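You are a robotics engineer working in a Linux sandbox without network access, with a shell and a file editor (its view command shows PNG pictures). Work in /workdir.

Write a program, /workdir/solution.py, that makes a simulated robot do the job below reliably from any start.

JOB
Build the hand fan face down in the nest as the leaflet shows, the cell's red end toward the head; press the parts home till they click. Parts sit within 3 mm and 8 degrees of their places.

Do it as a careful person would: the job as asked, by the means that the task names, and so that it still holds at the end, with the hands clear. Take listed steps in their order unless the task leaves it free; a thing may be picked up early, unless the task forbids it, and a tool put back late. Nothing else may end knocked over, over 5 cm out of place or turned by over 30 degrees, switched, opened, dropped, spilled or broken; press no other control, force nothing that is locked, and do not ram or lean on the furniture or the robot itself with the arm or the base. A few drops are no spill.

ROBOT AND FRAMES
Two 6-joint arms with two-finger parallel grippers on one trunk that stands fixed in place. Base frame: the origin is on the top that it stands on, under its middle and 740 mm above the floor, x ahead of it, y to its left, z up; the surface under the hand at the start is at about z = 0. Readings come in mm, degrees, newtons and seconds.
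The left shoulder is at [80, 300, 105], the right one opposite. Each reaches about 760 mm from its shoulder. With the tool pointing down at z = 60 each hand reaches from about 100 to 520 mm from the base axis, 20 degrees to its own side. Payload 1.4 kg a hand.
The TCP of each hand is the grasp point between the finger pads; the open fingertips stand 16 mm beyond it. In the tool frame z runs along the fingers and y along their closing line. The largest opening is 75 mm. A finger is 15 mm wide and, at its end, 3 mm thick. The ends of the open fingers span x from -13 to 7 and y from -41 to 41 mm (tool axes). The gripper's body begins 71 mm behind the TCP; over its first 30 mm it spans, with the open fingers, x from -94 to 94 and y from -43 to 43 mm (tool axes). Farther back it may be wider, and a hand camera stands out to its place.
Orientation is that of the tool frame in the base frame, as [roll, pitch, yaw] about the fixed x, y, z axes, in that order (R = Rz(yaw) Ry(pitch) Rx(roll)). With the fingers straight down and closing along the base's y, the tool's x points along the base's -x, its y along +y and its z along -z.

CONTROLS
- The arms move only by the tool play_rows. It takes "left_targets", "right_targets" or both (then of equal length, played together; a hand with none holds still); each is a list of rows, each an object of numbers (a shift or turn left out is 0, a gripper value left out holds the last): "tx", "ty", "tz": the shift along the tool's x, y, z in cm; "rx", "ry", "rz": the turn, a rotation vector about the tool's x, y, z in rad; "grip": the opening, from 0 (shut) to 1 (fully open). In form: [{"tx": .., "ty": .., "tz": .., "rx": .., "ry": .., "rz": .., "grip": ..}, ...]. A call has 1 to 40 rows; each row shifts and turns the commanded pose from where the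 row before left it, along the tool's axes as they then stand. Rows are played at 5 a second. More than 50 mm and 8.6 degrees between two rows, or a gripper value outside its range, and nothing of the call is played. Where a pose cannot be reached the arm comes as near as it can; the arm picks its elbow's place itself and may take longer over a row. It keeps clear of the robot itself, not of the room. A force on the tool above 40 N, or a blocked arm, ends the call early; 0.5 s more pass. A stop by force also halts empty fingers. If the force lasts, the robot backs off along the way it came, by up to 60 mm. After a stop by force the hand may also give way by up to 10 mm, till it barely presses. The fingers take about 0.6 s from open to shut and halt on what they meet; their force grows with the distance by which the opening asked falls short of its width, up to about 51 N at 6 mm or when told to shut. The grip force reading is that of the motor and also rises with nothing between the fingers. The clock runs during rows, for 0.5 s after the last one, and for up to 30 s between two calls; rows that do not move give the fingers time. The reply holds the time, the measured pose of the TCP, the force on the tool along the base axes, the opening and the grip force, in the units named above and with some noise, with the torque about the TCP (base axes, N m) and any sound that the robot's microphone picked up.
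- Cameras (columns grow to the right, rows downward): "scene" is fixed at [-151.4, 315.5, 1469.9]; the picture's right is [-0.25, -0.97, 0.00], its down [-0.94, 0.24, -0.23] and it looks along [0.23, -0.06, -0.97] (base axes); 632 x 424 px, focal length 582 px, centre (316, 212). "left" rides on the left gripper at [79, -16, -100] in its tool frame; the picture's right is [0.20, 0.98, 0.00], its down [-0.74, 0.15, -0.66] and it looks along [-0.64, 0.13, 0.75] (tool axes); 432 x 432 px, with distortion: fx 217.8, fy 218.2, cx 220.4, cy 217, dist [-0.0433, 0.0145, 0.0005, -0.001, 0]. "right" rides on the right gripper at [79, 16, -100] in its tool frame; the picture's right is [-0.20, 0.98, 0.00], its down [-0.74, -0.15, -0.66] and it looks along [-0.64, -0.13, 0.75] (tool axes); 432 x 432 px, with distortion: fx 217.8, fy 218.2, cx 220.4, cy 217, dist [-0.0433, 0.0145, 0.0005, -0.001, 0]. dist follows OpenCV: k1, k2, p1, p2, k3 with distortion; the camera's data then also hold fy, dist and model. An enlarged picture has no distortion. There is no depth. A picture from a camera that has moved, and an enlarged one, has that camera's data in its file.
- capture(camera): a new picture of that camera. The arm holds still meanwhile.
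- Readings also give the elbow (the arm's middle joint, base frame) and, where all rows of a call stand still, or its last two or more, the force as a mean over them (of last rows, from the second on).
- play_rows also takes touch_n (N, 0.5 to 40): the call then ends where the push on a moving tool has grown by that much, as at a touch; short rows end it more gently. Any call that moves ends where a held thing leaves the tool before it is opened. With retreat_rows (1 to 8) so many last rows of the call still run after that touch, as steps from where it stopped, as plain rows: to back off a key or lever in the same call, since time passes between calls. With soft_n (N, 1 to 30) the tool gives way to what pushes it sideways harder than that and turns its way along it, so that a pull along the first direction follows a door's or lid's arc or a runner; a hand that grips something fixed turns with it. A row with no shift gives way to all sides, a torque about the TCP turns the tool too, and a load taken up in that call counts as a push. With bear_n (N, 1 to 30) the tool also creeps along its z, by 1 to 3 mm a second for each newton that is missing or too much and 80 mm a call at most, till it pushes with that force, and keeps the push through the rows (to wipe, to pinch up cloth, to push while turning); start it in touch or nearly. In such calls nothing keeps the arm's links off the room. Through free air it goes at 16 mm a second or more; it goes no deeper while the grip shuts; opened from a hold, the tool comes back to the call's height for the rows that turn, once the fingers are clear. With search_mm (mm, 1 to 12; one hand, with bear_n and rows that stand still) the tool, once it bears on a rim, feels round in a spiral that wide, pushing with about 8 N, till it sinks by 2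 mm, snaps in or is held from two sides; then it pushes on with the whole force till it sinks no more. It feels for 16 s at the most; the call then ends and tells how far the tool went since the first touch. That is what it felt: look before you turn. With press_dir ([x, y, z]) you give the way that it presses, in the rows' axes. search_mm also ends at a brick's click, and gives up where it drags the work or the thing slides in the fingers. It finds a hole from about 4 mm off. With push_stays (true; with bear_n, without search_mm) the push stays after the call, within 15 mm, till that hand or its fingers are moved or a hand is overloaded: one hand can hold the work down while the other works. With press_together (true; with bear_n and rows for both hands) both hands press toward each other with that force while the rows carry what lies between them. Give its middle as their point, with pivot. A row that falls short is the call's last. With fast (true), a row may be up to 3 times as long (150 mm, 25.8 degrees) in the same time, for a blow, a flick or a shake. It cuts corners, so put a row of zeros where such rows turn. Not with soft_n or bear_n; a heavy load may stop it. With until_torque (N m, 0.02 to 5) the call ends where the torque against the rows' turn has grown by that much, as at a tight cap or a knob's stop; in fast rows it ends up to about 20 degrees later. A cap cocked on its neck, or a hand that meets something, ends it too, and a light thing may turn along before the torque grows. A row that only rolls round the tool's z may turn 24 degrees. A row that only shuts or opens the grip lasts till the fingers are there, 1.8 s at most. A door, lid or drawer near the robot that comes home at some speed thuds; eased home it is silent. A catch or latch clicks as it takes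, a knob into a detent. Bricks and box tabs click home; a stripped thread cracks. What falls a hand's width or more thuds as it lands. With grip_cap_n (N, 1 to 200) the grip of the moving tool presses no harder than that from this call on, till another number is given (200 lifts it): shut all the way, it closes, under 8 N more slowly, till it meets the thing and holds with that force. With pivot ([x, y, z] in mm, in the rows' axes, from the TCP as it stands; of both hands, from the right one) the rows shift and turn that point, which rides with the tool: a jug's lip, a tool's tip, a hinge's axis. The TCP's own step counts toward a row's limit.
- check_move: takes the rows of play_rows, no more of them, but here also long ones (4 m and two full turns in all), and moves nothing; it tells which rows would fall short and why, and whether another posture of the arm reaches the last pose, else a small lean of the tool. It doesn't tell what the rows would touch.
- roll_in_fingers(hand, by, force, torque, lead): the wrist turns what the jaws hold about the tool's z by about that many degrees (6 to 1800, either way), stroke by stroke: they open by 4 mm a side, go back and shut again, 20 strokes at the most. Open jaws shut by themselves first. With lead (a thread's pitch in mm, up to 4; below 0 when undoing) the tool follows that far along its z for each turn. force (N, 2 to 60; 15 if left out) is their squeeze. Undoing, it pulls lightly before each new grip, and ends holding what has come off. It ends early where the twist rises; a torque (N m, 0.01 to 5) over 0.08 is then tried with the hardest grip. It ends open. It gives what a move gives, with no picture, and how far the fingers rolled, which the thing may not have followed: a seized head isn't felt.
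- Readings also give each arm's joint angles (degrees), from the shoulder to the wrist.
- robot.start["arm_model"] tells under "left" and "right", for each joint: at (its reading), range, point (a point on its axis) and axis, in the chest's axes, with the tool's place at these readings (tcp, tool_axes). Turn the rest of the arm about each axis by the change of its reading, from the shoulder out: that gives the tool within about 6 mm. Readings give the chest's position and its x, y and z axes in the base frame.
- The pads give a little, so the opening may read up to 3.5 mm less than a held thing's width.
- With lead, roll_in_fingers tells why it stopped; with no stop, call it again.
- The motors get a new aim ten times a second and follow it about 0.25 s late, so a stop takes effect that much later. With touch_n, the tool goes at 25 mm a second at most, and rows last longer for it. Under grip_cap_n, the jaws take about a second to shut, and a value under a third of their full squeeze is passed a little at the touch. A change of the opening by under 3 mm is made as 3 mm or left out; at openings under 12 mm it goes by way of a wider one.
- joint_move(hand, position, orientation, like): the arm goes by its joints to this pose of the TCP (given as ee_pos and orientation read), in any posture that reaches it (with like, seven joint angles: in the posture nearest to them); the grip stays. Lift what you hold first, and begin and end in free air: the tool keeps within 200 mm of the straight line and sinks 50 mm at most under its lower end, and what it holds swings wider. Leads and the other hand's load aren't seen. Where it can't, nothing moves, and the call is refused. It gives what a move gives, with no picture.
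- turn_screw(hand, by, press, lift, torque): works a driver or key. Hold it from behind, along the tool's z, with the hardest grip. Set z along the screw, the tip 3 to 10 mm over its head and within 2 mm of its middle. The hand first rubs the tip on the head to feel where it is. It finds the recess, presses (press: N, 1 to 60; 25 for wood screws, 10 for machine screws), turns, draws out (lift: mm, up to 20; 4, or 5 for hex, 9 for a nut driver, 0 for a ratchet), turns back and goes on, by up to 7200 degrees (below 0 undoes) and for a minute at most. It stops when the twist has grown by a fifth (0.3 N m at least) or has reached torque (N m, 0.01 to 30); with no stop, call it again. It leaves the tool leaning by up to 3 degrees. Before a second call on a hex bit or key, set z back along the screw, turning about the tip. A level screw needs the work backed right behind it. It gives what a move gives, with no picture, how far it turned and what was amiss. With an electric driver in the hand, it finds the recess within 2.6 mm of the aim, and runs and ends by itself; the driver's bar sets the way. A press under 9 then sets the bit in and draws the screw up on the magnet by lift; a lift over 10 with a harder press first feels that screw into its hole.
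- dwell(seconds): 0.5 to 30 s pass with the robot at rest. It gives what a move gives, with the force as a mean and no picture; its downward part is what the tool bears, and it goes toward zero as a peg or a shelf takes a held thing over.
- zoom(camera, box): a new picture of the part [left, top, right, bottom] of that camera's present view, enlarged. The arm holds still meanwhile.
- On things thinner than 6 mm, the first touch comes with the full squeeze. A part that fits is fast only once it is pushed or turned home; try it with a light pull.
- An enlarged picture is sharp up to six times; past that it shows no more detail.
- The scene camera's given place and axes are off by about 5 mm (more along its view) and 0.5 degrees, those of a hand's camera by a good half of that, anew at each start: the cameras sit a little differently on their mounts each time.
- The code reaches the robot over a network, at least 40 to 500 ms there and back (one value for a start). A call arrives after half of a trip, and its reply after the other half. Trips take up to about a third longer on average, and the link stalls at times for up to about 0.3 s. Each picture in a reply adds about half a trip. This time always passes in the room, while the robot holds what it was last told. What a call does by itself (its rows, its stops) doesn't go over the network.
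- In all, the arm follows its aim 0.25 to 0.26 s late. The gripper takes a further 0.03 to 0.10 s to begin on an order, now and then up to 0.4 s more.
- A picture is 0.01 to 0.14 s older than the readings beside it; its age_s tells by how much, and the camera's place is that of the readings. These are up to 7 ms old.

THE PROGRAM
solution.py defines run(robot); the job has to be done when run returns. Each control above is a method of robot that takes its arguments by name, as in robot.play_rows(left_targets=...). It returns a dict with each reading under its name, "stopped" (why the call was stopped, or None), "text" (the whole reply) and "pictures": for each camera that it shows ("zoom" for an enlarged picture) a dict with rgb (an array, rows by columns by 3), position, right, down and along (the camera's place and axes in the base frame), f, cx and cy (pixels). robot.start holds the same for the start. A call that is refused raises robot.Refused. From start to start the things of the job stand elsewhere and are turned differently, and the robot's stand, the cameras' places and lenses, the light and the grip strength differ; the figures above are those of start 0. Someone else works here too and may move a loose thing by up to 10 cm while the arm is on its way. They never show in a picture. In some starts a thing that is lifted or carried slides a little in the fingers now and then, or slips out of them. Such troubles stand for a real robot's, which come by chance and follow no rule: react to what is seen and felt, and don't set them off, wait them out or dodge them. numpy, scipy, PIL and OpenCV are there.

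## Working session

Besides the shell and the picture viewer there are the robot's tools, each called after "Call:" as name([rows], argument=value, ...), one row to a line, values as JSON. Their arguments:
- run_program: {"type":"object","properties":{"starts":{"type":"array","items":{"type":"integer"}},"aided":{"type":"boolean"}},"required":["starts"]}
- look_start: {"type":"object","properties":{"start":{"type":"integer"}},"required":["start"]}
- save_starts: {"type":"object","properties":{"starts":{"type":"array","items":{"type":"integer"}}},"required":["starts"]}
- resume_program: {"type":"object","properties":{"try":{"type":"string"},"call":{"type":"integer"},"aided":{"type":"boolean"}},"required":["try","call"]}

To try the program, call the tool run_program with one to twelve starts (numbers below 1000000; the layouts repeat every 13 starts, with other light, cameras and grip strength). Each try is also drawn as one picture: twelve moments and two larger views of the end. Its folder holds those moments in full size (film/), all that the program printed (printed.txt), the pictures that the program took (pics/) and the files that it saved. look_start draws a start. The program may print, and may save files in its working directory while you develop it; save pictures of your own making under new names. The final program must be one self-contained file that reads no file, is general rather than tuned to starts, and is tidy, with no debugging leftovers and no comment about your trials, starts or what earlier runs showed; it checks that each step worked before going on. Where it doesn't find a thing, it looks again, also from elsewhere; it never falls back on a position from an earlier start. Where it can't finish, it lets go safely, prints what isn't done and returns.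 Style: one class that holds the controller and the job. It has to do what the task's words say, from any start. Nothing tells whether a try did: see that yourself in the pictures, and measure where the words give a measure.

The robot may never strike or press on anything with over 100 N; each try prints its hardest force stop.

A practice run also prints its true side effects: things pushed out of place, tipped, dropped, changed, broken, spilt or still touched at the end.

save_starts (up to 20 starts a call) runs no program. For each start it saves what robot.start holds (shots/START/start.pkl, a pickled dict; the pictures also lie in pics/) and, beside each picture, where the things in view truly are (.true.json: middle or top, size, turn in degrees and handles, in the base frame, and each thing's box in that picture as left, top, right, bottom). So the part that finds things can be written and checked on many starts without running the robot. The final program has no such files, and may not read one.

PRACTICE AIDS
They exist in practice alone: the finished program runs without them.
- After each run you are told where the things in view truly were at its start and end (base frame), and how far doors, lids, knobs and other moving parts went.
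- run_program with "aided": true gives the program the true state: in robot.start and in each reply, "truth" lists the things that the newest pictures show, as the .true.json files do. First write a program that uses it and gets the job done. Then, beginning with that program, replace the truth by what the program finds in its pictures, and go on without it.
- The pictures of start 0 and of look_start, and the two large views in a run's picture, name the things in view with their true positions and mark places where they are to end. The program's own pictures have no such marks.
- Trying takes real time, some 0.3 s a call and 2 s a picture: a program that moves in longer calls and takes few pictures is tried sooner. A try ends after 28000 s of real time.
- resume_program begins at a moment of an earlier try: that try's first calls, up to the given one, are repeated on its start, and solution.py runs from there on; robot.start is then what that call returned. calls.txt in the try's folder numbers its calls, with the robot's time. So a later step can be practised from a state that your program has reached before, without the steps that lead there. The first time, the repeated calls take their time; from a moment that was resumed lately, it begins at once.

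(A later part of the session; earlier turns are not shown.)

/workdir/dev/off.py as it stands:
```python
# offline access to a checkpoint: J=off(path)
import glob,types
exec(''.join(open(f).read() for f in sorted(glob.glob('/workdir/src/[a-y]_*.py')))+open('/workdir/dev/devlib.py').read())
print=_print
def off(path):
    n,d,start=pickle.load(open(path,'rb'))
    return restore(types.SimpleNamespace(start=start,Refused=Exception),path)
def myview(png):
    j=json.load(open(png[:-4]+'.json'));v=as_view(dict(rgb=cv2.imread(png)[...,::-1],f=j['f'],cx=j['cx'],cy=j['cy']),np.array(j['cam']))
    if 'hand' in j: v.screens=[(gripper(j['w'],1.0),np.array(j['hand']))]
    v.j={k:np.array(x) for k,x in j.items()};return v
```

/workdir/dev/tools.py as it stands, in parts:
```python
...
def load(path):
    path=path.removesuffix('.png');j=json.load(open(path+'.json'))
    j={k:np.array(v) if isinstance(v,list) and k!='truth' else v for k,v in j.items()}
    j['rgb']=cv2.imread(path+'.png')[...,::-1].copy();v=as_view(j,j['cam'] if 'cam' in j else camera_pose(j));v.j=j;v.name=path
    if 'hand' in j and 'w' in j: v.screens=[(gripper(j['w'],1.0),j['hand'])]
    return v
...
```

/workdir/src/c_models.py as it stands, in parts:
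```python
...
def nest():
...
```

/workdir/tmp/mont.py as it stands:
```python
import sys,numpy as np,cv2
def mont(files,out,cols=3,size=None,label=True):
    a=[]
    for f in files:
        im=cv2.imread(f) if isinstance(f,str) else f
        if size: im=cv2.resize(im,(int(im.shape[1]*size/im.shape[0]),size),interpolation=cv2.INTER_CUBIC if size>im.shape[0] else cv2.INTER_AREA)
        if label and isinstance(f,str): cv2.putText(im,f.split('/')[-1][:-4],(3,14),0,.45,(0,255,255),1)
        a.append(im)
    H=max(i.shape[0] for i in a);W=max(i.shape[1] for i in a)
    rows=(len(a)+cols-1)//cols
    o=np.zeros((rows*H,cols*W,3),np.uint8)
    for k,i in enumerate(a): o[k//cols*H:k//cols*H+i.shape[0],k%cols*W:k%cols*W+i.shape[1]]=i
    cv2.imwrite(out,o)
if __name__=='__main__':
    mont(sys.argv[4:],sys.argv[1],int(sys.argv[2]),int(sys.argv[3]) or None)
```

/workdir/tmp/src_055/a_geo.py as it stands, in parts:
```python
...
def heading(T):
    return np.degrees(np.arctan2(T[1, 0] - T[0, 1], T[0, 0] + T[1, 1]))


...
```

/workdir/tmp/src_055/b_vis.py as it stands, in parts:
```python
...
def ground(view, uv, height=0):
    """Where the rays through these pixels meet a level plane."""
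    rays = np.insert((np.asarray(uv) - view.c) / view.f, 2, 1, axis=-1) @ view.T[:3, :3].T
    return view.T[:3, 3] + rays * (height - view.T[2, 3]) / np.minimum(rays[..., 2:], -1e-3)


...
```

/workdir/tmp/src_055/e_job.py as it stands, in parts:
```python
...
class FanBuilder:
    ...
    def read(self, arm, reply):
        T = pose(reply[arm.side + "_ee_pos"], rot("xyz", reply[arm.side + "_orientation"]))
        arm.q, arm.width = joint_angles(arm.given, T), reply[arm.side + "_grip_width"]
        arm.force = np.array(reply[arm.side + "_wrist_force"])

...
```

```bash
cd /workdir && cat src/f_find* && cat tmp/why.py dev/fake.py && cat tmp/ed.py && tail -30 runs/055_start52/log.txt | cut -c1-250
```

```text
    # ------------------------------------------------------------ finding the parts

    def blobs(self, view):
        """Patches on the mat that nothing known accounts for, the largest first."""
        uv = np.stack(np.meshgrid(*map(np.arange, view.size)), -1)
        floor, bare = ground(view, uv), green(view)
        scale = view.f / max(np.linalg.norm(floor[len(uv) // 2, len(uv) // 2] - view.T[:3, 3]), 1)
        brush = round_kernel(int(np.clip(2.5 * scale, 2, 8)))
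        hidden = screened(view)
        hidden[[0, -1]] = hidden[:, [0, -1]] = 1
        known = self.no_mat[cells(floor)] | (np.linalg.norm(floor - view.T[:3, 3], axis=-1) > 700)
        for shape, T in [(self.mast, np.eye(4)), *self.standing()]:
            known |= silhouette(view, shape, T)
        dark = view.smooth.max(2) < 110
        for arm in self.arms:
            known |= dark & (np.abs(floor[..., :2] - arm.base) < (42, 106)).all(-1)
        hidden, known = cv2.dilate(hidden, round_kernel(3)), cv2.dilate(known, brush)
        odd = cv2.morphologyEx(np.uint8(~bare) & ~(hidden | known), cv2.MORPH_OPEN, np.ones((2, 2)))
        count, labels, stats, _ = cv2.connectedComponentsWithStats(cv2.morphologyEx(odd, cv2.MORPH_CLOSE, brush))
        found = []
        for k in 1 + np.flatnonzero(stats[1:, 4] > 20):
            mask = np.uint8(labels == k)
            centre, size = cv2.minEnclosingCircle(cv2.findNonZero(mask))
            point = ground(view, centre, 8)
            scale = pixels_per_mm(view, point)
            border = cv2.dilate(mask, round_kernel(2)) > mask
            sized = 6 < size / scale < 130 and stats[k, 4] / scale ** 2 > 60
            if sized and known[border].mean() < 0.45 and bare[border].mean() > 0.3:
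                found.append(SimpleNamespace(mask=mask > 0, centre=centre, point=point, radius=size / scale,
                                             cut=hidden[border].mean() > 0.03))
        return sorted(found, key=lambda blob: -blob.radius)

    def locate(self, view, part, poses, radius, sigma=(5, 5, 1.5, 1, 1, 6), screens=(), tries=4):
        """The best fit of a part near one of the poses."""
        cell = max(0.7, part.radius / 35, 1.3 * part.shape.gleam)
        guesses = [T for T in search(view, part.shape, poses, radius, cell, screens, 4 * tries) if tinted(view, part, T)]
        return best_fit(view, part.shape, guesses[:tries], sigma, 1.2 * cell, screens, count=600)

    def lying_at(self, part, point, rest, height):
        """Poses of a part at rest with its middle over the point, turned every way."""
        middle = apply(rest, part.middle)
        period = part.period if upright(rest) else 360
        step = 15 if period == 15 else int(np.clip(150 / part.radius, 4, 10))
        over = pose([*-middle[:2], 0]) @ rest
        return [pose([*point[:2], height]) @ spin("z", a) @ over for a in range(0, period, step)]

    def identify(self, view, blob):
        """Notes which thing the blob is and where that lies; tells whether it is a thing of the job."""
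        bare, options = green(view), []
        for part in self.things.values():
            if part.name in self.built or not 0.6 < part.radius / blob.radius < 2:
                continue
            for rest in part.rests:
                point = ground(view, blob.centre, apply(rest, part.middle)[2])
                poses = self.lying_at(part, point, rest, 0)
                seen = self.locate(view, part, poses, 5 + 0.3 * part.radius, screens=self.fixed())
                if seen.met < 0.42 or abs(seen.T[2, 3] - rest[2, 3]) > 9:
                    continue
                covered = silhouette(view, part.shape, seen.T)
                hull = cv2.fillConvexPoly(covered * 0, cv2.convexHull(cv2.findNonZero(covered)), 1)
                explained = cv2.dilate(hull, round_kernel(5))[blob.mask].mean()
                filled = 1 - bare[covered > 0].mean()
                print("   ", part.name, "%.2f %.2f %.2f z%.1f" % (seen.met, explained, filled, seen.T[2, 3] - rest[2, 3])) #D
                if explained > 0.7 and filled > 0.3:
                    options.append((seen.met + explained + filled / 2, part, at_height(view, part, seen.T, rest[2, 3])))
        if not options:
            return False
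        score, part, T = max(options, key=lambda o: o[0])
        if part.name not in self.places or score > part.score - 0.15:
            self.places[part.name], part.score = T, score
            print("found", part.name, T[:3, 3], round(heading(T)), round(score, 2)) #D
        return True

    def fixed(self):
        return [(self.assembly, self.nest)]

    def scan(self, arm, tried):
        """Takes a wide look and a close one at everything new in it. What stays unclear is noted as a doubt."""
        view = self.look(arm)
        self.note_mat(view, 650)
        self.remap()
        self.keep(view, "wide") #D
        for blob in self.blobs(view):
            if blob.cut or sum(np.linalg.norm(blob.point - point) < 12 for point in tried) > 2:
                self.doubts.append((blob.point, blob.radius))
                continue
            near = self.look(arm, blob.point, 1.25 * blob.radius + 15)
            self.keep(near, "blob") #D
            print("  blob", blob.point, round(blob.radius, 1)) #D
            tried.append(blob.point)
            close = [other for other in self.blobs(near) if np.linalg.norm(other.point - blob.point) < blob.radius]
            if close and not self.identify(near, close[0]):
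                self.doubts.append((blob.point, blob.radius))
        if "pallet" in self.places:
            self.scan_pallet(arm, view)
        self.remap()
        for part in self.missing():
            if part.fell is not None and unscreened(view, part.near + grid([-30, 30], [-30, 30], [-15])).all():
                self.scan_heap(arm, part)

    def scan_pallet(self, arm, view):
        for point in apply(self.places["pallet"], grid(PEDESTALS, [0], [14])):
            missing = [part for part in self.missing() if part.name in ("cooler tile", "driver board", "wire loop")]
            if not missing or any(np.linalg.norm(T[:3, 3] - point) < 10 for T in self.places.values()):
                continue
            self.doubts.append((point, 20))
            if unscreened(view, point + grid([-20, 20], [-20, 20], [0])).all():
                near = self.look(arm, point, 30)
                self.keep(near, "pedestal") #D
                fits = [(self.locate(near, part, self.lying_at(part, point, np.eye(4), 14), 8), part)
                        for part in missing]
                seen, part = max(fits, key=lambda f: f[0].met)
                print("  pedestal", [(f[1].name, round(float(f[0].met), 2)) for f in fits]) #D
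                if seen.met > 0.46:
                    self.places[part.name], part.score = at_height(near, part, seen.T, 14), 2

    def scan_heap(self, arm, part):
        """Seeks a fallen part below where it fell: it may lie askew and on top of other things."""
        under = self.maps[0][cells(part.near + grid(range(-30, 31, 6), range(-30, 31, 6), [0]))]
        levels = np.unique(np.round(np.percentile(under[under < 80], (10, 50, 90)) / 8)) * 8
        view = self.look(arm, [*part.near[:2], levels.mean() + part.middle[2]], part.radius + 45)
        self.keep(view, "heap " + part.name, near=part.near) #D
        nest_pose, _ = self.seat_in(view, part, np.eye(4), ())
        view = ignoring(view, [(self.assembly, nest_pose), *self.standing(without=("nest",))])
        lean, fell = min(20, 500 / part.radius), heading(part.fell)
        tilts = [spin("z", a) @ spin("x", lean) @ spin("z", -a) for a in range(0, 360, 60)]
        poses = [pose(apply(T, part.middle)) @ tilt @ pose(-apply(T, part.middle)) @ T
                 for rest in part.rests for level in levels for T in self.lying_at(part, part.near, rest, level)
                 if part.radius < 30 or abs(wrap(heading(T) - fell, part.period)) < 25 for tilt in [np.eye(4), *tilts]]
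        seen = self.locate(view, part, poses, 40, (5, 5, 5, 8, 8, 6), tries=12)
        print("  heap", len(poses), seen.met, seen.T is not None and seen.T[:3].round(2).tolist()) #D
        if seen.met > 0.42:
            T = landed(view, part, seen.T, self.maps[0])
            print("  landed", T[:3, 3]) #D
            if abs(T[2, 3] - seen.T[2, 3]) < 7:
                self.places[part.name], part.score = T, 1.5
                self.remap()

    def missing(self):
        return [part for part in self.parts if part.name not in self.places and part.name not in self.built]

    def explained(self, point):
        """Whether a part is known to lie at the point."""
        boxes = [(self.things[name], apply(inv(T), point)) for name, T in self.places.items()
                 if name != "pallet" or point[2] < 13]
        return any((np.abs(X - part.middle) < np.ptp(part.shape.V, axis=0) / 2 + 12).all() for part, X in boxes)

    def look_down_on(self, point, radius, before):
        """Brings a hand to where its camera sees the point steeply, and not from where it was seen before."""
        options = []
        for arm in self.arms:
            ring = point + min(radius + 10, 70) * np.array([(1, 0, 0), (0, 1, 0), (-1, 0, 0), (0, -1, 0)])
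            for q in self.views_of(arm, ring, -0.15, 500):
                ray = (tool_pose(arm.build, q) @ arm.mount)[:3, 3] - point
                novelty = min([np.linalg.norm(ray + point - eye) for eye in before], default=150)
                merit = unit(ray)[2] - np.linalg.norm(ray) / 1500 + min(novelty, 150) / 500 - 0.1 * arm.parked
                options.append((merit, arm, tool_pose(arm.build, q)))
        for _, arm, T in sorted(options, key=lambda o: -o[0])[:3]:
            if self.reach(arm, T):
                self.grip(arm, 0)
                return arm
        return None

    def clear_up(self, wanted, tried):
        """Takes a better look at each doubtful place, twice at most, till the wanted parts are found."""
        visits = []
        while self.doubts and len(visits) < 16 and any(part.name not in self.places for part in wanted):
            point, radius = self.doubts.pop(0)
            before = [eye for place, eye in visits if np.linalg.norm(place - point) < 45]
            if len(before) < 2 and not self.explained(point):
                print("doubt", point, radius) #D
                arm = self.look_down_on(point, radius, before)
                if arm:
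                    visits.append((point, (self.hand(arm) @ arm.mount)[:3, 3]))
                    self.scan(arm, tried)
        self.doubts = []

    def survey(self):
        """Sweeps the hands' cameras over the bench till all parts are found."""
        tried = []
        for arm in self.arms:
            bearings = np.arange(-60, 101, 26) * arm.outward
            posts = [self.post(arm, b, 170, 150) for b in bearings]
            for T in posts + [self.post(arm, b, 250, 220, 24) for b in bearings[::-1]]:
                if self.missing() and self.airy(arm, joint_angles(arm.build, T), 12) and self.reach(arm, T):
                    self.grip(arm, 0)
                    self.scan(arm, tried)
            self.doubts.sort(key=lambda doubt: np.linalg.norm(doubt[0] - self.nest[:3, 3]))
            self.clear_up(self.missing(), tried)

    def forget(self, part, point, fell=None):
        """Notes that a part has to be sought again, beginning at the point; it may have fallen from a pose."""
        part.near, part.fell, part.let_in = point, part.fell if fell is None else fell, None
        gone = [part.name]
        if point[2] > 10 and "pallet" in self.places and part.name in self.places:
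            gone += [name for name, T in self.places.items() if name == "pallet" or abs(T[2, 3] - 14) < 0.1]
        self.places = {name: T for name, T in self.places.items() if name not in gone}

    def seek(self, part):
        """Looks for a part round where it last was, then all over the bench."""
        if part.near is not None:
            around = np.array([(0, 0), (80, 0), (0, 80), (-80, 0), (0, -80)])
            self.doubts = [(np.append(part.near[:2] + step, 8), 50) for step in around]
            self.clear_up([part], [])
        if part.name not in self.places and part.searches < 2:
            part.searches += 1
            self.survey()
        if part.name not in self.places:
            raise RuntimeError("the %s is not to be seen" % part.name)
exec(open('/workdir/dev/off.py').read())
def why(J,arm,T,opening):
    q=joint_angles(arm.build,T);over=J.eased(arm,raised(T,45))
    return 'j%5.1f/%5.1f self%5.1f/%5.1f body6 %6.1f tips1 %6.1f'%(room_in_joints(q),room_in_joints(over),room_from_self(arm,q,T,opening),room_from_self(arm,over,raised(T,45),opening),J.body_room(arm,q,T,opening,6),J.finger_room(T,opening,1))+' q%s'%np.round(q)
J=off(sys.argv[1]);p=J.things[sys.argv[2]];T=J.places[p.name];J.remap(without=(p.name,))
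print(p.name,T[:3,3],heading(T),T[:3,2],[a.base for a in J.arms])
G=p.raisers+p.shifters[:14]+p.shifters[-14:] if T[2,2]<.9 else [leaning(g,l) for g in p.grasps+p.handles if not g.lean for l in (0,28)]
for arm in J.arms:
    for g in G: print(arm.side,g.lean,why(J,arm,T@g.pose,g.opening))
# planner-only dry run from a 'surveyed' checkpoint:  fake.py cp.pk [seed...]   (seed>0: parts shuffled by up to 100 mm and turned)
exec(open('/workdir/dev/off.py').read())
import io,contextlib
class Fake(FanBuilder):
    rows=0
    def follow(s,arm,path):
        for q in path:
            if room_in_joints(q)<-1.5: s.notes_.append('LIMIT%s'%np.round(q));break
        s.rows+=len(path);arm.q=path[-1]-arm.errors-arm.play;return True
    def settle(s,arm,T,*a,**k): return s.follow(arm,[joint_angles(arm.build,T)])
    def grip(s,arm,width,force=200): arm.width=width if force==200 and width>0 or not s.taking else s.taking
    taking=0
    def take(s,way,T,lift):
        s.taking=way.grasp.width;FanBuilder.take(s,way,T,lift);s.taking=0
    def sight(s,arm,part,T): return T
    def regard(s,*a): pass
    def look_at_load(s,*a): pass
    def relax(s,*a): pass
    def keep(s,*a,**k): pass
    def checkpoint(s,*a,**k): pass
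    def aim(s,load,aside): return s.nest@load.seat
    def second_opinion(s,*a): pass
    def lower_in(s,load,seat,aside):
        s.slide(load.arm,raised(s.nest@load.seat,load.part.short)@inv(load.pose));return 0
    def inspect(s,arm,part,seat): return s.nest@seat,s.nest@seat
    def bear(s,arm,T,p,f):
        o=s.other(arm);q=joint_angles(arm.build,T)
        s.notes_.append('HOLD q%s room%.0f lean%.0f ease%.2f'%(q.round(),s.room_beside(arm,arm_points(arm.build,q,T,0)),np.degrees(np.arccos(-T[2,2])),s.comfort(arm,raised(T,8),0)))
    def push(s,arm,goal,most):
        s.slide(arm,goal);s.slide(arm,raised(goal,18));s.clicks+=1
    def seek(s,part): raise RuntimeError('unknown '+part.name)
    def detour(s,*a):
        t=time.process_time();r=FanBuilder.detour(s,*a);s.notes_.append('detour%d:%s/%.0fs'%(a[-1],len(r) if r else None,time.process_time()-t));return r
def dry(path,seed):
    global print
    J=off(path);J.__class__=Fake;J.notes_=[];rng=np.random.default_rng(seed)
    tr={NAMES.get(t['name'],t['name']):t for t in json.load(open('/workdir/shots/%d/pics/000_scene.true.json'%(int(re.search(r'start(\d+)',path)[1])%13)))['things']}
    for p in [J.things['pallet']]+J.missing():
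        if p.name in tr and p.name not in J.places:
            t=tr[p.name];J.places[p.name]=J.lying_at(p,np.array(t['centre']),p.rests[-1],t['foot_top_z'][0] if t['foot_top_z'][0]>8 else 0)[0]
            c=apply(J.places[p.name],p.middle);J.places[p.name]=pose(c)@spin('z',t['yaw'])@pose(-c)@J.places[p.name]
    J.remap()
    if seed:
        for name in rng.permutation([n for n,T in J.places.items() if n!='pallet' and abs(T[2,3]-14)>.1]):
            p=J.things[name];T0=J.places[name];J.remap(without=(name,));c=apply(T0,p.middle)*[1,1,0]
            for _ in range(50):
                T=pose(c+np.r_[rng.uniform(-75,75,2),0])@spin('z',rng.uniform(0,360))@pose(-c)@T0
                V=apply(T,p.shape.V)
                if J.maps[12][cells(V)].max()<0 and V[:,0].min()>10 and V[:,0].max()<470 and min(np.linalg.norm(T[:2,3]-a.base) for a in J.arms)>90: J.places[name]=T;break
        J.remap()
    out=[];t0=time.process_time()
    def print(*a,**k):
        if a and a[0]=='plan': J.notes_.append(a[3][0].upper()+a[2][0]+('(%.2f)'%a[4] if a[4]<.3 else ''))
        if a and a[0]=='TROUBLE': J.notes_.append('<<%s>>'%a[1])
    for p in J.parts:
        J.notes_=[];T=J.places.get(p.name)
        if T is None: J.notes_=['?']
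        else:
            try: J.build_in(p)
            except RuntimeError: J.notes_=J.notes_[:4]+['FAIL at %s r%d'%(np.round(apply(T,p.middle)[:2]),min(np.linalg.norm(apply(T,p.middle)[:2]-a.base) for a in J.arms))]
        if p.name not in J.built:
            J.built[p.name]=J.seat_of(p);J.places.pop(p.name,None);J.assembly=joined([(J.assembly,np.eye(4)),(p.shape,J.built[p.name])]);J.clicks=J.clicks_due()
            for A in J.arms: A.load=None
            J.remap()
        out.append(p.name.split()[-1]+':'+' '.join(J.notes_))
    _print(path.split('/')[1],seed,'cpu %.0f'%(time.process_time()-t0),' | '.join(out),flush=True)
if __name__=='__main__':
    for path in [a for a in sys.argv[1:] if not a.isdigit()]:
        for seed in [int(a) for a in sys.argv[1:] if a.isdigit()] or [0]: dry(path,seed)
def sub(f,a,b):
    f='/workdir/src/'+f;s=open(f).read();assert s.count(a)==1,(f,a,s.count(a));open(f,'w').write(s.replace(a,b))
def between(f,a,b,new):
    f='/workdir/src/'+f;s=open(f).read();assert s.count(a)==1,(f,a,s.count(a));i=s.index(a);j=s.index(b,i+1) if b else len(s);open(f,'w').write(s[:i]+new+s[j:])
== checkpoint 209 built heat sink t 539 cpu 57
plan motor left relay 0.53 31
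  sight failed 0.0
TROUBLE the motor is no longer where it was
== checkpoint 212 trouble t 547 cpu 58
doubt [100.14 451.73   8.  ] 50
doubt [180.14 451.73   8.  ] 50
doubt [100.14 531.73   8.  ] 50
doubt [ 20.14 451.73   8.  ] 50
  blob [ 16.21 385.87   8.  ] 16.3
doubt [100.14 371.73   8.  ] 50
  blob [102.55 382.22   8.  ] 8.0
    motor 0.71 1.00 0.90 z0.3
found motor [ 97.35 373.99   7.6 ] 170 2.16
TROUBLE no grasp reaches the motor
== checkpoint 229 trouble t 584 cpu 62
TROUBLE no grasp reaches the motor
== checkpoint 229 trouble t 585 cpu 63
TROUBLE no grasp reaches the motor
== checkpoint 229 trouble t 585 cpu 63
TROUBLE no grasp reaches the motor
== checkpoint 229 trouble t 586 cpu 63
TROUBLE no grasp reaches the motor
== checkpoint 229 trouble t 586 cpu 64
TROUBLE no grasp reaches the motor
== checkpoint 229 trouble t 587 cpu 64
TROUBLE no grasp reaches the motor
== checkpoint 229 trouble t 587 cpu 64
Stopped: no grasp reaches the motor.
Not built in: motor, rotor, frame, driver board, cell, cell clamp, wire loop, back shell, grille, trim ring.
```

```bash
cd /workdir && python3 tmp/why.py runs/055_start52/cp_0229_trouble.pk motor; ls runs/055_start52/my | tail -12; python3 - <<'E'
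exec(open('/workdir/dev/off.py').read())
J=off('runs/055_start52/cp_0229_trouble.pk')
for n,T in J.places.items(): print(n,T[:3,3],round(heading(T)))
print(J.nest[:3,3])
E
```

```text
motor [ 97.35 373.99   7.6 ] 170.22120237535873 [ 0.17  0.99 -0.01] [array([ 60.1, 300.1]), array([  60.1, -299.9])]
left 31 j-52.8/-52.6 self-18.5/-10.0 body6   39.7 tips1  -17.9 q[ 70. -15. 144.  82.   5. 171.]
left 31 j 19.3/  7.8 self-13.1/-10.1 body6   22.3 tips1  -17.8 q[ 74.   9. 134.  69.   3.  -6.]
left 0 j-29.9/-29.6 self-35.7/-36.3 body6   11.9 tips1  -14.5 q[ 48. -57. 156.  81.  -0. 148.]
left 15 j  1.0/  4.0 self-40.5/-42.4 body6  -14.6 tips1  -36.1 q[-18. -65. 161.  87. -14.  81.]
left 15 j-46.2/-46.0 self-39.3/-16.9 body6   29.9 tips1  -16.2 q[ 64. -36. 151.  80.   4. 164.]
left 28 j  4.6/  4.0 self-26.0/-45.8 body6  -40.7 tips1  -52.1 q[-66. -45. 165.  83. -15.  31.]
left 28 j-51.9/-51.7 self-18.8/-10.0 body6   46.8 tips1  -17.6 q[ 69. -18. 145.  81.   5. 170.]
left 35 j  8.9/  4.0 self-26.0/-34.8 body6  -55.3 tips1  -58.2 q[-75. -31. 166.  77. -14.  21.]
left 35 j-53.8/-53.7 self-17.7/ -9.9 body6   30.0 tips1  -18.2 q[ 71. -10. 142.  83.   5. 172.]
left 0 j 26.0/ 14.9 self-21.8/-10.9 body6   35.9 tips1  -14.5 q[ 69. -30. 149.  62.  -0. -11.]
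left 15 j 24.1/ 12.0 self-17.6/-10.3 body6   52.9 tips1  -16.1 q[ 72. -10. 142.  64.   2.  -8.]
left 15 j 20.1/ 16.1 self-22.8/-11.6 body6    7.1 tips1  -16.1 q[ 62. -51. 155.  63.  -5. -17.]
left 28 j 20.3/  8.6 self-13.3/-10.1 body6   28.6 tips1  -17.5 q[ 73.   5. 136.  68.   3.  -6.]
left 28 j 16.4/ 14.3 self-25.7/-15.4 body6  -12.4 tips1  -17.5 q[ 47. -69. 159.  68. -15. -31.]
left 35 j 17.8/  6.6 self-12.8/-10.2 body6   13.9 tips1  -18.1 q[ 74.  13. 132.  70.   3.  -6.]
left 35 j 13.8/  8.8 self-30.1/-17.0 body6  -27.0 tips1  -18.2 q[ 24. -74. 160.  74. -28. -51.]
left 0 j 18.8/  8.1 self-26.0/-11.6 body6   60.3 tips1  -15.7 q[ 91. -42. 154.  69.  -0. -79.]
left 15 j 20.9/  9.3 self-26.0/-12.0 body6   40.9 tips1  -17.3 q[115. -31. 154.  66.  12. -54.]
left 15 j  8.5/  4.0 self-24.2/ -8.5 body6   57.3 tips1  -15.5 q[  61.  -39.  152.   73.  -14. -110.]
left 28 j 20.1/  9.8 self-26.0/-17.3 body6   27.8 tips1  -18.7 q[128. -16. 153.  64.  18. -39.]
left 28 j-14.4/-14.5 self-16.5/ -3.8 body6   40.7 tips1  -15.5 q[  41.  -27.  149.   77.  -21. -132.]
left 35 j 15.7/ 10.2 self-26.0/-19.9 body6   13.3 tips1  -19.3 q[132.  -6. 151.  64.  20. -33.]
left 35 j-23.9/-23.9 self-15.4/ -2.1 body6   23.9 tips1  -15.5 q[  34.  -19.  147.   79.  -23. -142.]
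left 0 j 23.5/ 12.4 self -8.8/ -7.2 body6   57.2 tips1  -15.7 q[ 43. -35. 151.  64.  -0.  52.]
left 15 j 24.5/ 12.0 self -4.2/ -3.7 body6   34.0 tips1  -15.4 q[ 28. -19. 148.  64.  -9.  37.]
left 15 j 20.2/ 10.0 self-18.2/-12.7 body6   55.6 tips1  -17.4 q[ 67. -44. 153.  68.  14.  76.]
left 28 j 23.5/ 10.7 self -3.7/ -2.8 body6   11.0 tips1  -16.2 q[ 21.  -3. 144.  64. -14.  28.]
left 28 j 13.9/  4.0 self-26.0/-14.6 body6   46.3 tips1  -18.8 q[ 93. -39. 153.  73.  26. 104.]
left 35 j 22.4/  9.8 self -3.3/ -2.3 body6   -2.1 tips1  -16.3 q[ 19.   5. 142.  66. -16.  24.]
left 35 j -1.3/ -1.0 self-26.0/-14.6 body6   29.5 tips1  -19.4 q[105. -32. 153.  76.  31. 119.]
right 31 j-57.2/-57.3 self319.3/320.4 body6  -24.7 tips1  -17.9 q[  86.   74.   22.  114.   -3. -175.]
right 31 j-22.1/  0.0 self342.3/346.8 body6  -26.4 tips1  -17.8 q[ 86.  79.  22. 110.  -3.   4.]
right 0 j-55.2/-55.2 self275.6/276.7 body6  -48.0 tips1  -14.5 q[  87.   71.   22.   86.   -0. -173.]
right 15 j-54.8/-54.8 self257.5/256.8 body6  -48.0 tips1  -36.1 q[  88.   71.   22.   71.    1. -173.]
right 15 j-56.0/-56.1 self297.9/297.5 body6  -46.3 tips1  -16.2 q[  87.   72.   22.  100.   -2. -174.]
right 28 j-54.8/-54.9 self247.9/245.7 body6  -46.2 tips1  -52.1 q[  88.   73.   22.   56.    3. -173.]
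right 28 j-57.0/-57.0 self314.8/315.7 body6  -30.8 tips1  -17.6 q[  86.   74.   22.  111.   -3. -175.]
right 35 j-55.1/-55.1 self294.5/277.6 body6  -55.3 tips1  -58.2 q[  88.   61.   51.   33.    4. -173.]
right 35 j-57.6/-57.6 self325.6/327.0 body6  -20.7 tips1  -18.2 q[  86.   75.   22.  117.   -4. -176.]
right 0 j  0.0/  0.0 self273.3/275.8 body6  -36.4 tips1  -14.5 q[86. 73. 22. 85. -1.  6.]
right 15 j -9.5/  0.0 self304.3/308.3 body6  -37.7 tips1  -16.1 q[86. 75. 22. 97. -2.  5.]
right 15 j  0.0/  0.0 self250.3/250.7 body6  -45.5 tips1  -16.1 q[87. 71. 22. 72.  1.  6.]
right 28 j-19.8/  0.0 self335.0/339.5 body6  -21.7 tips1  -17.5 q[ 86.  78.  22. 108.  -3.   4.]
right 28 j  0.0/  0.0 self238.4/236.7 body6  -49.0 tips1  -17.5 q[87. 71. 22. 59.  2.  6.]
right 35 j-25.2/  0.0 self352.1/356.6 body6  -26.4 tips1  -18.1 q[ 86.  80.  22. 113.  -4.   4.]
right 35 j  0.0/  0.0 self235.1/232.3 body6  -48.1 tips1  -18.2 q[87. 71. 22. 52.  3.  6.]
right 0 j  0.0/  0.0 self330.2/331.5 body6  -35.2 tips1  -15.7 q[ 90.  72.  22.  85.  -0. -80.]
right 15 j  0.0/  0.0 self332.5/333.4 body6  -29.0 tips1  -17.3 q[ 94.  74.  22.  87.  14. -76.]
right 15 j  0.0/  0.0 self328.5/329.6 body6  -29.5 tips1  -15.5 q[ 86.  72.  22.  84. -15. -84.]
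right 28 j -2.1/  0.0 self334.7/335.0 body6  -29.0 tips1  -18.7 q[ 97.  76.  22.  90.  26. -72.]
right 28 j  0.0/  0.0 self327.1/328.1 body6  -25.8 tips1  -15.5 q[ 83.  72.  22.  84. -28. -87.]
right 35 j -4.0/  0.0 self336.0/335.8 body6  -29.0 tips1  -19.3 q[ 98.  77.  22.  92.  33. -69.]
right 35 j  0.0/  0.0 self325.7/327.1 body6  -24.5 tips1  -15.5 q[ 81.  73.  22.  85. -35. -89.]
right 0 j  0.0/  0.0 self325.3/326.7 body6  -19.9 tips1  -15.7 q[83. 72. 22. 85. -1. 93.]
right 15 j  0.0/  0.0 self324.8/325.3 body6  -14.6 tips1  -15.4 q[ 79.  74.  22.  84. -16.  89.]
right 15 j  0.0/  0.0 self325.0/327.8 body6  -30.1 tips1  -17.4 q[87. 72. 22. 87. 14. 97.]
right 28 j  0.0/  0.0 self323.2/323.5 body6  -13.6 tips1  -16.2 q[ 76.  76.  22.  84. -29.  85.]
right 28 j -2.2/  0.0 self324.6/328.3 body6  -29.7 tips1  -18.8 q[ 90.  72.  22.  90.  27. 101.]
right 35 j  0.0/  0.0 self322.1/322.0 body6  -11.9 tips1  -16.3 q[ 75.  77.  22.  84. -36.  83.]
right 35 j -4.3/  0.0 self324.9/328.8 body6  -29.0 tips1  -19.4 q[ 92.  73.  22.  92.  33. 104.]
0218_wide.json
0218_wide.png
0221_wide.json
0221_wide.png
0224_wide.json
0224_wide.png
0225_blob.json
0225_blob.png
0228_wide.json
0228_wide.png
0229_blob.json
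0229_blob.png
cell [180.64 -60.45   0.  ] -149
cell clamp [375.11 269.79   0.  ] 81
back shell [323.98 161.47  14.7 ] 19
pallet [195.19 376.06   0.  ] 57
wire loop [166.69 335.1   14.  ] -123
driver board [195.08 376.12  14.  ] -123
rotor [289.56 567.31   0.  ] 68
frame [130.63 652.52   0.  ] 16
grille [343.78 -76.12   0.  ] 0
trim ring [  0.27 131.02   0.  ] 0
motor [ 97.35 373.99   7.6 ] 170
[275.05 228.46   0.  ]
```

```bash
cd /workdir && python3 tmp/mont.py tmp/m.png 2 600 runs/055_start52/my/0228_wide.png runs/055_start52/my/0229_blob.png; ls runs/055_start52; cat runs/055_start52/printed.txt | tail -20 | cut -c1-400
```

```text
calls.txt
cp_0051_ready.pk
cp_0108_noway.pk
cp_0112_surveyed.pk
cp_0126_over_front_housing.pk
cp_0145_built_front_housing.pk
cp_0155_over_cooler_tile.pk
cp_0170_built_cooler_tile.pk
cp_0182_over_heat_sink.pk
cp_0209_built_heat_sink.pk
cp_0212_trouble.pk
cp_0229_trouble.pk
film
film.png
log.txt
my
ov
pics
printed.txt
solution.py
3 built
```

View /workdir/tmp/m.png

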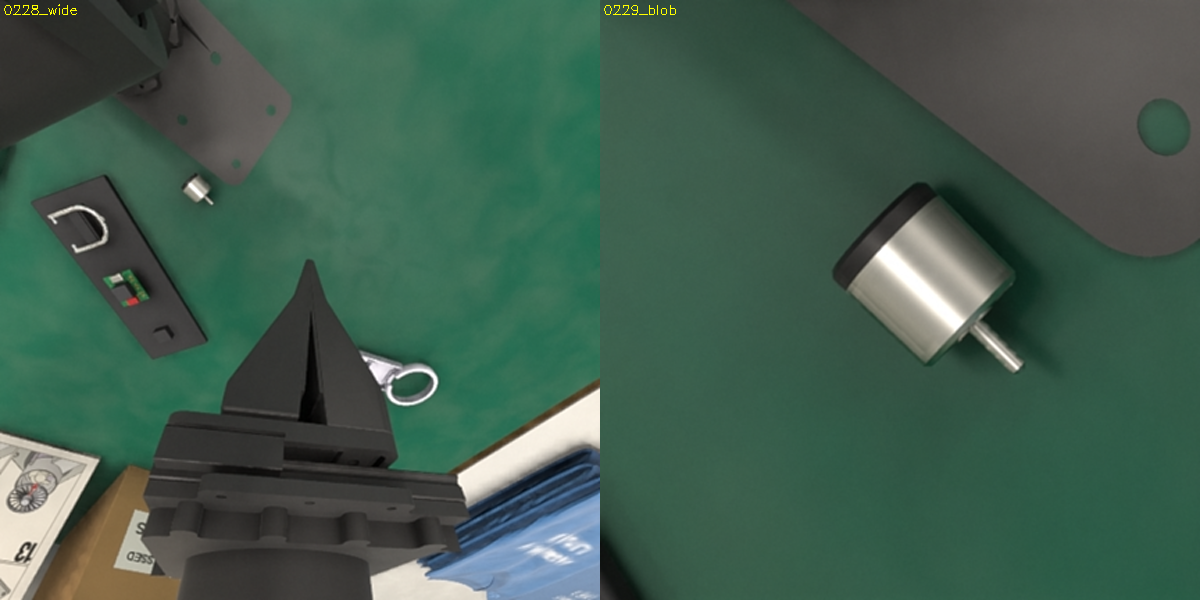

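```bash
cd /workdir && for d in runs/055_start*; do echo $d $(grep -E "errors" $d/log.txt | sed -E 's/ +/ /g' | cut -c1-130 | tr '\n' ' '); done; python3 - <<'E'
import json
j=json.load(open('/workdir/shots/0/pics/000_scene.true.json'))
for t in j['things']: print(t['name'],t['centre'],t.get('yaw'))
E
grep -E "^found" runs/055_start52/log.txt
```

```text
runs/055_start49 left errors [-0.01 -0.2 -0.57 -3.06 -0.24 -4.78] flange [-1.74 -0.13 -2.31] stand [ 60.2 299.9 -4.1] sights 8 right errors [-1.72 0.62 0.35 0.09 -0.59 -1.25] flange [-0.16 0.02 -2.97] stand [ 62.08 -302.09 0.82] sights 16
runs/055_start50 left errors [-0.01 0.4 0.03 -0.16 -1.18 0.33] flange [-0.1 0.84 -2.19] stand [ 60.1 299.9 -5.06] sights 8 right errors [ 0.14 0.19 -1.17 0.32 -1.08 -0.41] flange [-0.23 0.16 -2.64] stand [ 59.76 -300.2 -2.9 ] sights 16
runs/055_start51 left errors [-0.01 -0.07 -0.18 1.71 0.65 2.38] flange [-0.92 -0.37 -2.33] stand [ 59.9 300.1 -5.52] sights 8 right errors [ 0.45 0.83 -0.42 -0.6 0.32 -3.39] flange [ 0.17 0.19 -2.57] stand [ 59.02 -299.83 -1.43] sights 16
runs/055_start52 left errors [-0. -0.15 -0.69 2.66 -0.89 -0.37] flange [-0.9 -0.26 -1.7 ] stand [ 60.1 300.1 -7.91] sights 8 right errors [ 0.31 0.3 -0.26 0.94 -0.74 0.4 ] flange [-0.13 0.13 -2.21] stand [ 59.77 -302.03 -0.38] sights 16
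runs/055_start53 right errors [ 0.04 0.16 -1.24 0.78 -2.04 -1.96] flange [-0.7 -0.19 -3.25] stand [ 60. -300. -9.82] sights 8 left errors [ 0.65 1.01 -0.69 1.39 0.35 -2.53] flange [ 0.36 -0.43 -2.45] stand [ 60.34 303.4 -2.91] sights 16
runs/055_start54 left errors [-0.01 -0.03 -0.71 -1.53 1.05 -2.74] flange [-0.74 -0.1 -2.12] stand [ 59.8 300. -5.57] sights 8 right errors [-0.21 0.64 -0.26 -1.53 1.41 0.98] flange [ 0.17 0.22 -2.2 ] stand [ 59.92 -301.98 0.44] sights 16
runs/055_start55 right errors [ 0.04 -0.4 -0.28 3.26 -2.02 1.28] flange [-0.74 -0.27 -2.69] stand [ 60. -299.9 -8.51] sights 8 left errors [-0.41 0.35 -0.74 0.85 0.26 2.23] flange [-0.65 -0.81 -2.02] stand [ 58.76 302.15 -2.9 ] sights 16
runs/055_start56 left errors [ 0.01 0.28 -0.23 0.53 1.27 0.24] flange [-1.61 -0.14 -2.04] stand [ 59.9 300.1 -4.98] sights 8 right errors [ 0.58 0.65 -1.17 0.4 2.12 -1.38] flange [ 0.12 0. -2.82] stand [ 59.1 -299.67 -4.08] sights 16
runs/055_start57 left errors [-0.01 -0.14 -0.4 -0.54 -0.62 -1.17] flange [-0.27 0.07 -2.33] stand [ 59.9 299.9 -4.92] sights 8 right errors [-0.56 0.61 -0.72 0.07 -1.6 -0.22] flange [-0.31 0.12 -2.72] stand [ 60.39 -301.8 -1.69] sights 16
runs/055_start58 left errors [-0. -0.14 -0.45 -0.37 0.37 -2.65] flange [-0.21 -0.04 -1.61] stand [ 60. 300.1 -4.67] sights 8 right errors [-0.57 1.15 -0.74 0.46 -0.63 -1.15] flange [-0.21 0.29 -1.47] stand [ 60.38 -302.25 -2.56] sights 16
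runs/055_start59 left errors [-0.01 0.3 -0.23 1.66 -1.35 1.95] flange [-1.05 0.34 -2.06] stand [ 59.9 299.9 -6.49] sights 8 right errors [ 0.76 0.76 -0.84 -0.58 0.12 0.78] flange [-0.04 0.06 -2.57] stand [ 59.01 -299.9 -1.19] sights 16
runs/055_start60 left errors [-0.01 0.33 -0.49 0.15 1.56 0.12] flange [-1.24 0.4 -0.99] stand [ 59.9 299.9 -4.6] sights 8 right errors [-0.62 0.43 -0.48 1.72 0.06 -1.27] flange [-0.06 0.06 -1.44] stand [ 60.61 -301.51 -2.28] sights 16
front housing [170.0, 53.0, 13.0] 150.0
ceramic cooler tile [232.0, 416.0, 16.0] -123.0
round grille [347.0, -78.0, 6.0] -148.0
copper heat sink [240.0, 85.0, 5.0] -90.0
small motor [113.0, 460.0, 8.0] 155.0
small rotor [300.0, 564.0, 8.0] 158.0
bare frame [156.0, 598.0, 9.0] 15.0
driver board [204.0, 374.0, 19.0] -123.0
banded cell [186.0, -61.0, 9.0] -150.0
cell clamp [383.0, 266.0, 6.0] -99.0
open back shell [348.0, 109.0, 17.0] 19.0
trim ring [9.0, 130.0, 5.0] -63.0
hand fan leaflet [548.0, 235.0, 133.0] -87.0
carton of trim rings [549.0, -295.0, 55.0] -88.0
parts pallet [204.0, 374.0, 8.0] -123.0
carton of rotors [543.0, -105.0, 85.0] -89.0
found cell [180.64 -60.45   0.  ] -149 2.23
found front housing [164.49  54.88   0.  ] 151 2.08
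found cell clamp [375.11 269.79   0.  ] 81 2.14
found heat sink [233.13  88.03   0.  ] 1 1.95
found back shell [323.98 161.47  14.7 ] 19 2.09
found pallet [195.19 376.06   0.  ] 57 2.06
found rotor [289.56 567.31   0.  ] 68 2.15
found motor [100.14 451.73   7.6 ] 156 1.94
found frame [130.63 652.52   0.  ] 16 2.21
found grille [343.78 -76.12   0.  ] 0 2.2
found trim ring [  0.27 131.02   0.  ] 0 2.2
found motor [ 97.35 373.99   7.6 ] 170 2.16
```

```bash
cd /workdir && for d in runs/055_start*; do echo "== $d"; awk '/plan wire loop/{f=1} /built wire loop/{f=0} f' $d/log.txt | grep -E "plan|lowered|placed|  push|snap|TROUBLE|in hand.*SLID|visual" | sed -E 's/ +/ /g' | cut -c1-150; done 2>&1 | head -170
```

```text
== runs/055_start49
plan wire loop left direct 0.96 0
 lowered [-0.65 -0.32 2.45] [-0.5 0. 0.4]
 visual gap [-0.48 0.53 2.92] encoder [-0.55 0.84 2.53] yaw -0.2 0.48
 placed [-0.37 -0.33 1.19 4.03 0.02 -0.09] 0.44 54.62 0.46 46.92 
 #591 heard: snap
 push 19 [ 0.68 0.41 -2.75] [ 3.2 0.1 20.3]
== runs/055_start50
plan wire loop left direct 0.22 15
 lowered [-0.14 -0.93 2.14] [-0.9 0.6 2. ]
 visual gap [-1.67 -0.23 1.41] encoder [-1.39 -0.08 1.6 ] yaw -0.5 0.42
 placed [-0.01 0.73 1.21 4.47 -0.28 -0.99] 0.42 48.8 0.43 41.44 
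 push 24 [ 0.02 -0.1 -2.49] [-0.8 -0.6 23.2]
 placed [-0.05 -0.18 1.19 4.52 0.03 -0.18] 0.46 58.92 0.45 55.81 
 #648 heard: snap
 push 19 [ 0.26 -0.48 -3.25] [ 1.2 1. 18.8]
== runs/055_start51
plan wire loop left direct 0.72 15
 lowered [-0.42 -0.86 2.57] [0.2 0.9 2.8]
 visual gap [-1.75 0.65 2.17] encoder [-1.6 0.61 2.16] yaw 0.0 0.4
 placed [-0.55 -0.28 1.2 4.59 0.06 -0.84] 0.48 63.38 0.45 45.77 
 #695 heard: snap
 push 19 [-0.33 0.58 -3.13] [ 0.8 -1.6 17.6]
== runs/055_start52
== runs/055_start53
plan wire loop right direct 0.67 15
 lowered [-0.02 -0.15 1.73] [-1.3 0.7 3. ]
 visual gap [-0.55 -0.44 1.26] encoder [-0.74 -0.16 1.32] yaw -0.4 0.51
 placed [0.46 0.91 1.22 5.1 0.03 0.76] 0.47 62.42 0.44 49.79 
 push 24 [ 0.15 -0.72 -2.32] [-0.1 2.3 24.9]
 placed [0.43 0.01 1.2 5.2 0.03 0.46] 0.47 62.03 0.42 49.86 
 push 29 [-0.84 -1.51 -4.04] [-0.6 1.2 27.4]
 placed [ 0.4 -0.06 1.2 4.94 -0.05 0.97] 0.44 53.44 0.41 46.09 
 push 29 [-1.16 -1.49 -4.21] [-1.7 1.1 28.2]
 placed [ 0.33 -0. 1.2 5.12 -0.04 0.81] 0.43 52.1 0.42 49.68 
 lowered [-0.08 -1.28 2.89] [ 0.2 -0.8 5.7]
 visual gap [-2.42 -0.19 1.64] encoder [-2.35 -0.06 1.83] yaw 1.0 0.39
 placed [ 0.26 -0.24 1.19 5.04 -0.01 -0.09] 0.44 53.54 0.39 32.45 
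 push 24 [ 0.95 0.31 -3.95] [ 0. 0.2 24.2]
 placed [ 0.11 -0.84 1.16 3.59 0.02 -0.38] 0.31 17.1 0.38 35.52 
 #757 heard: snap
 push 14 [ 0.64 -0.43 -2.64] [-1.8 0.3 14.6]
== runs/055_start54
plan wire loop left direct 0.7 15
 lowered [ 0.49 -1.21 3.17] [0.5 0.8 5.4]
 visual gap [-2.1 -0.24 2.01] encoder [-1.88 -0.62 2.63] yaw -0.7 0.36
 placed [ 0.15 0.18 1.2 5.43 -0.13 -0.59] 0.47 62.27 0.41 37.35 
 push 24 [-1.82 0.18 -3.18] [-0.2 -0.5 24.1]
 #610 heard: snap
== runs/055_start55
plan wire loop right direct 0.87 0
 lowered [-0.58 -0.66 3.44] [-0.5 -0.9 7.2]
 visual gap [-0.36 0.14 3.31] encoder [-0.88 0.53 3.35] yaw -0.9 0.47
 lowered [-0.46 -1.27 2.7 ] [ 0. -0.6 6.6]
 visual gap [-1.41 -0.14 2.84] encoder [-1.42 0.39 2.44] yaw -1.0 0.46
 placed [ 0.41 0.74 1.21 4.89 -0.07 0.37] 0.47 62.23 0.45 57.15 
 push 24 [-0.79 -1.75 -3.22] [ 0.2 0.6 23.5]
 placed [ 0.54 0.31 1.21 4.73 -0.02 0.65] 0.48 66.31 0.45 57.51 
 push 29 [-2.48 -3.34 -4.56] [ 0.1 0.2 24.9]
 #613 heard: snap
== runs/055_start56
plan wire loop left direct 0.93 0
 lowered [-0.35 -0.58 2.44] [0.2 1.2 2.2]
 visual gap [-0.83 0.05 2.79] encoder [-0.78 0.24 2.51] yaw 0.8 0.49
 placed [-0.52 -0.02 1.2 4.69 0.11 -2.53] 0.49 68.55 0.45 53.23 
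 push 24 [ 0.29 0.15 -3.59] [-0.2 -0.1 26. ]
 placed [-0.25 0.06 1.2 4.94 0.02 -1.37] 0.5 71.55 0.43 48.62 
 push 29 [-0.94 1.36 -6.19] [ 0.7 -0.4 28.8]
 placed [-0.22 0.07 1.2 4.78 0.01 -1.67] 0.48 66.21 0.47 50.17 
 push 29 [-0.67 2.51 -5.97] [-0.4 -0.7 27. ]
 placed [-0.07 0.09 1.2 4.97 -0.02 -1.25] 0.5 71.82 0.47 63.45 
 lowered [-0.03 -0.44 2.9 ] [-0.6 0.1 3.6]
 visual gap [-0.75 -0.35 2.83] encoder [-0.66 0.13 2.54] yaw 0.4 0.45
 placed [ 0.18 -0.24 1.19 4.3 -0.2 -1.04] 0.37 35.69 0.37 33.84 
 #782 heard: snap
 push 19 [ 0.69 0.26 -3.52] [ 1.1 -1.6 20.1]
== runs/055_start57
plan wire loop left direct 0.93 0
 lowered [-0.82 -0.26 1.73] [-0.7 0.2 3. ]
 visual gap [-0.62 0.28 1.49] encoder [-0.17 0.86 1.74] yaw 0.1 0.43
 placed [-0.15 -0.18 1.19 4.37 0.14 -0.21] 0.47 62.89 0.45 52.93 
 #598 heard: snap
 push 19 [ 0.38 1.38 -3.2 ] [ 0.7 -1.1 18.4]
== runs/055_start58
plan wire loop left direct 0.94 0
 lowered [-0.26 -1.31 1.95] [0. 0.3 2.5]
 visual gap [-0.77 0.46 1.82] encoder [-1.34 0.37 1.89] yaw 0.1 0.43
 placed [ 0.13 -0.13 1.19 4.52 -0.05 -0.1 ] 0.46 60.37 0.45 44.79 
 #515 heard: snap
 push 19 [ 0.48 1.23 -3.25] [-1.2 -0.7 16.2]
== runs/055_start59
plan wire loop left direct 0.73 15
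 lowered [-0.11 -1.04 1.9 ] [-0.6 0.6 2.8]
 visual gap [-1.1 -0.38 2.7 ] encoder [-1.39 0.07 2.06] yaw -0.9 0.4
 placed [ 0.25 0.9 1.21 4.91 -0.11 -0.62] 0.49 68.77 0.48 64.16 
 #598 heard: snap
 push 19 [ 1.42 0.6 -3.22] [ 0.4 -0.1 19.6]
== runs/055_start60
plan wire loop left direct 0.79 0
 lowered [ 0.31 -0.49 2.18] [-0.7 1.3 4. ]
 visual gap [-1.08 -0.42 2.8 ] encoder [-0.53 0.06 2.8 ] yaw 0.1 0.48
 placed [-0.06 0.16 1.2 5.01 -0.08 -1.25] 0.51 73.28 0.46 48.12 
 push 24 [ 1.09 0.84 -3.48] [ 0. 0.2 24.4]
 placed [ 0.05 0.24 1.2 5.21 -0.11 -1.07] 0.52 75.08 0.5 70.6 
 push 29 [-1.26 1.66 -4.91] [ 0.5 0.2 26.3]
 placed [-0.09 0.16 1.2 5.28 -0.14 -1.12] 0.52 76.33 0.48 53.56 
 push 29 [-1.44 2.29 -5.33] [ 0.1 -1. 26.3]
 placed [-0.13 0.15 1.2 4.98 -0.14 -0.94] 0.5 71.25 0.48 64.87 
 lowered [ 0.28 -1.18 2.76] [-0.7 0.9 4.6]
 visual gap [-1.42 -0.41 3.4 ] encoder [-1.3 -0.32 3.04] yaw 1.0 0.46
 placed [-0.39 0.27 1.21 4.75 -0.05 -1.99] 0.52 74.68 0.47 51.0 
 push 24 [-0.86 1.86 -2.9 ] [ 0.7 -0.1 24.9]
 placed [-0.26 0.27 1.2 4.82 -0.04 -1.86] 0.52 77.02 0.48 53.13 
 push 29 [-1.22 2.19 -5.2 ] [-0.8 -1.8 27. ]
 placed [-0.38 0.85 1.22 4.74 0. -1.97] 0.51 72.67 0.48 53.26 
 push 29 [-0.21 1.18 -4.69] [ 0.4 -1. 26.8]
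 placed [-1.06 0.91 1.23 5.1 -0.14 -1.5 ] 0.52 74.87 0.49 54.07 
 lowered [-0.15 -1.04 2.66] [-0.5 0.8 2.6]
 visual gap [-1.33 -0.64 3.28] encoder [-0.99 0.41 3.15] yaw 0.5 0.47
 placed [0.14 0.53 1.2 4.26 0.02 0.08] 0.48 64.38 0.41 46.25 
 #888 heard: snap
 push 19 [ 0.22 1.05 -3.5 ] [ 0.3 -0.3 19. ]
```

```bash
cd /workdir && python3 - <<'E'
exec(open('/workdir/dev/off.py').read())
v=myview('runs/055_start52/my/0228_wide.png');s=v.size[0]/600
for p in [(238,186),(293,98),(120,97),(182,120),(237,163),(271,110),(217,58)]:
    print(p,ground(v,np.array(p)*s,2))
v=myview('runs/055_start52/my/0229_blob.png');s=v.size[0]/600
for p in [(190,0),(400,160),(500,240),(563,127),(320,270)]:
    print(p,ground(v,np.array(p)*s,2))
E
grep -n "truly\|small motor" runs/055_start52/*.txt | head -5 | cut -c1-600; python3 - <<'E'
import json,glob
for s in (0,13):
    try:
        j=json.load(open('/workdir/shots/%d/pics/000_scene.true.json'%s));print([(t['name'],t['centre']) for t in j['things']][:5])
    except Exception as e: print(e)
E
ls shots
```

```text
(238, 186) [ 80.74 402.45   2.  ]
(293, 98) [ 15.14 399.83   2.  ]
(120, 97) [ 82.7  319.86   2.  ]
(182, 120) [ 69.84 353.43   2.  ]
(237, 163) [ 68.73 393.66   2.  ]
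(271, 110) [ 29.23 393.07   2.  ]
(217, 58) [ 29.09 353.57   2.  ]
(190, 0) [ 84.17 355.22   2.  ]
(400, 160) [ 83.83 380.7    2.  ]
(500, 240) [ 84.02 393.99   2.  ]
(563, 127) [ 69.29 392.94   2.  ]
(320, 270) [ 99.88 379.77   2.  ]
[('front housing', [170.0, 53.0, 13.0]), ('ceramic cooler tile', [232.0, 416.0, 16.0]), ('round grille', [347.0, -78.0, 6.0]), ('copper heat sink', [240.0, 85.0, 5.0]), ('small motor', [113.0, 460.0, 8.0])]
[Errno 2] No such file or directory: '/workdir/shots/13/pics/000_scene.true.json'
0
1
10
11
12
2
3
4
5
6
7
8
9
```

Call:
save_starts(starts=[52])

```text
shots/52: start.pkl, pics/000_scene.true.json, pics/000_right.true.json, pics/000_left.true.json
```

```bash
cd /workdir && python3 - <<'E'
import json,glob,pickle,numpy as np
for s in (0,52):
    j=json.load(open('/workdir/shots/%d/pics/000_scene.true.json'%s));print([(t['name'],t['centre']) for t in j['things']][:12])
    st=pickle.load(open('/workdir/shots/%d/start.pkl'%s,'rb'));print(st['chest position'],st['arm_model']['left']['point'][:2])
E
```

```text
[('front housing', [170.0, 53.0, 13.0]), ('ceramic cooler tile', [232.0, 416.0, 16.0]), ('round grille', [347.0, -78.0, 6.0]), ('copper heat sink', [240.0, 85.0, 5.0]), ('small motor', [113.0, 460.0, 8.0]), ('small rotor', [300.0, 564.0, 8.0]), ('bare frame', [156.0, 598.0, 9.0]), ('driver board', [204.0, 374.0, 19.0]), ('banded cell', [186.0, -61.0, 9.0]), ('cell clamp', [383.0, 266.0, 6.0]), ('open back shell', [348.0, 109.0, 17.0]), ('trim ring', [9.0, 130.0, 5.0])]
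[0.0, -0.1, 104.9] [[60.0, 300.0, -40.9], [80.0, 299.8, 0.0]]
[('front housing', [170.0, 53.0, 13.0]), ('round grille', [347.0, -78.0, 6.0]), ('copper heat sink', [240.0, 85.0, 5.0]), ('small motor', [113.0, 460.0, 8.0]), ('bare frame', [156.0, 598.0, 9.0]), ('driver board', [204.0, 374.0, 19.0]), ('banded cell', [186.0, -61.0, 9.0]), ('cell clamp', [383.0, 266.0, 6.0]), ('wire loop', [176.0, 332.0, 16.0]), ('open back shell', [348.0, 109.0, 17.0]), ('trim ring', [9.0, 130.0, 5.0]), ('hand fan leaflet', [548.0, 235.0, 133.0])]
[0.1, 0.1, 104.8] [[60.0, 300.0, -40.9], [80.0, 299.8, 0.0]]
```

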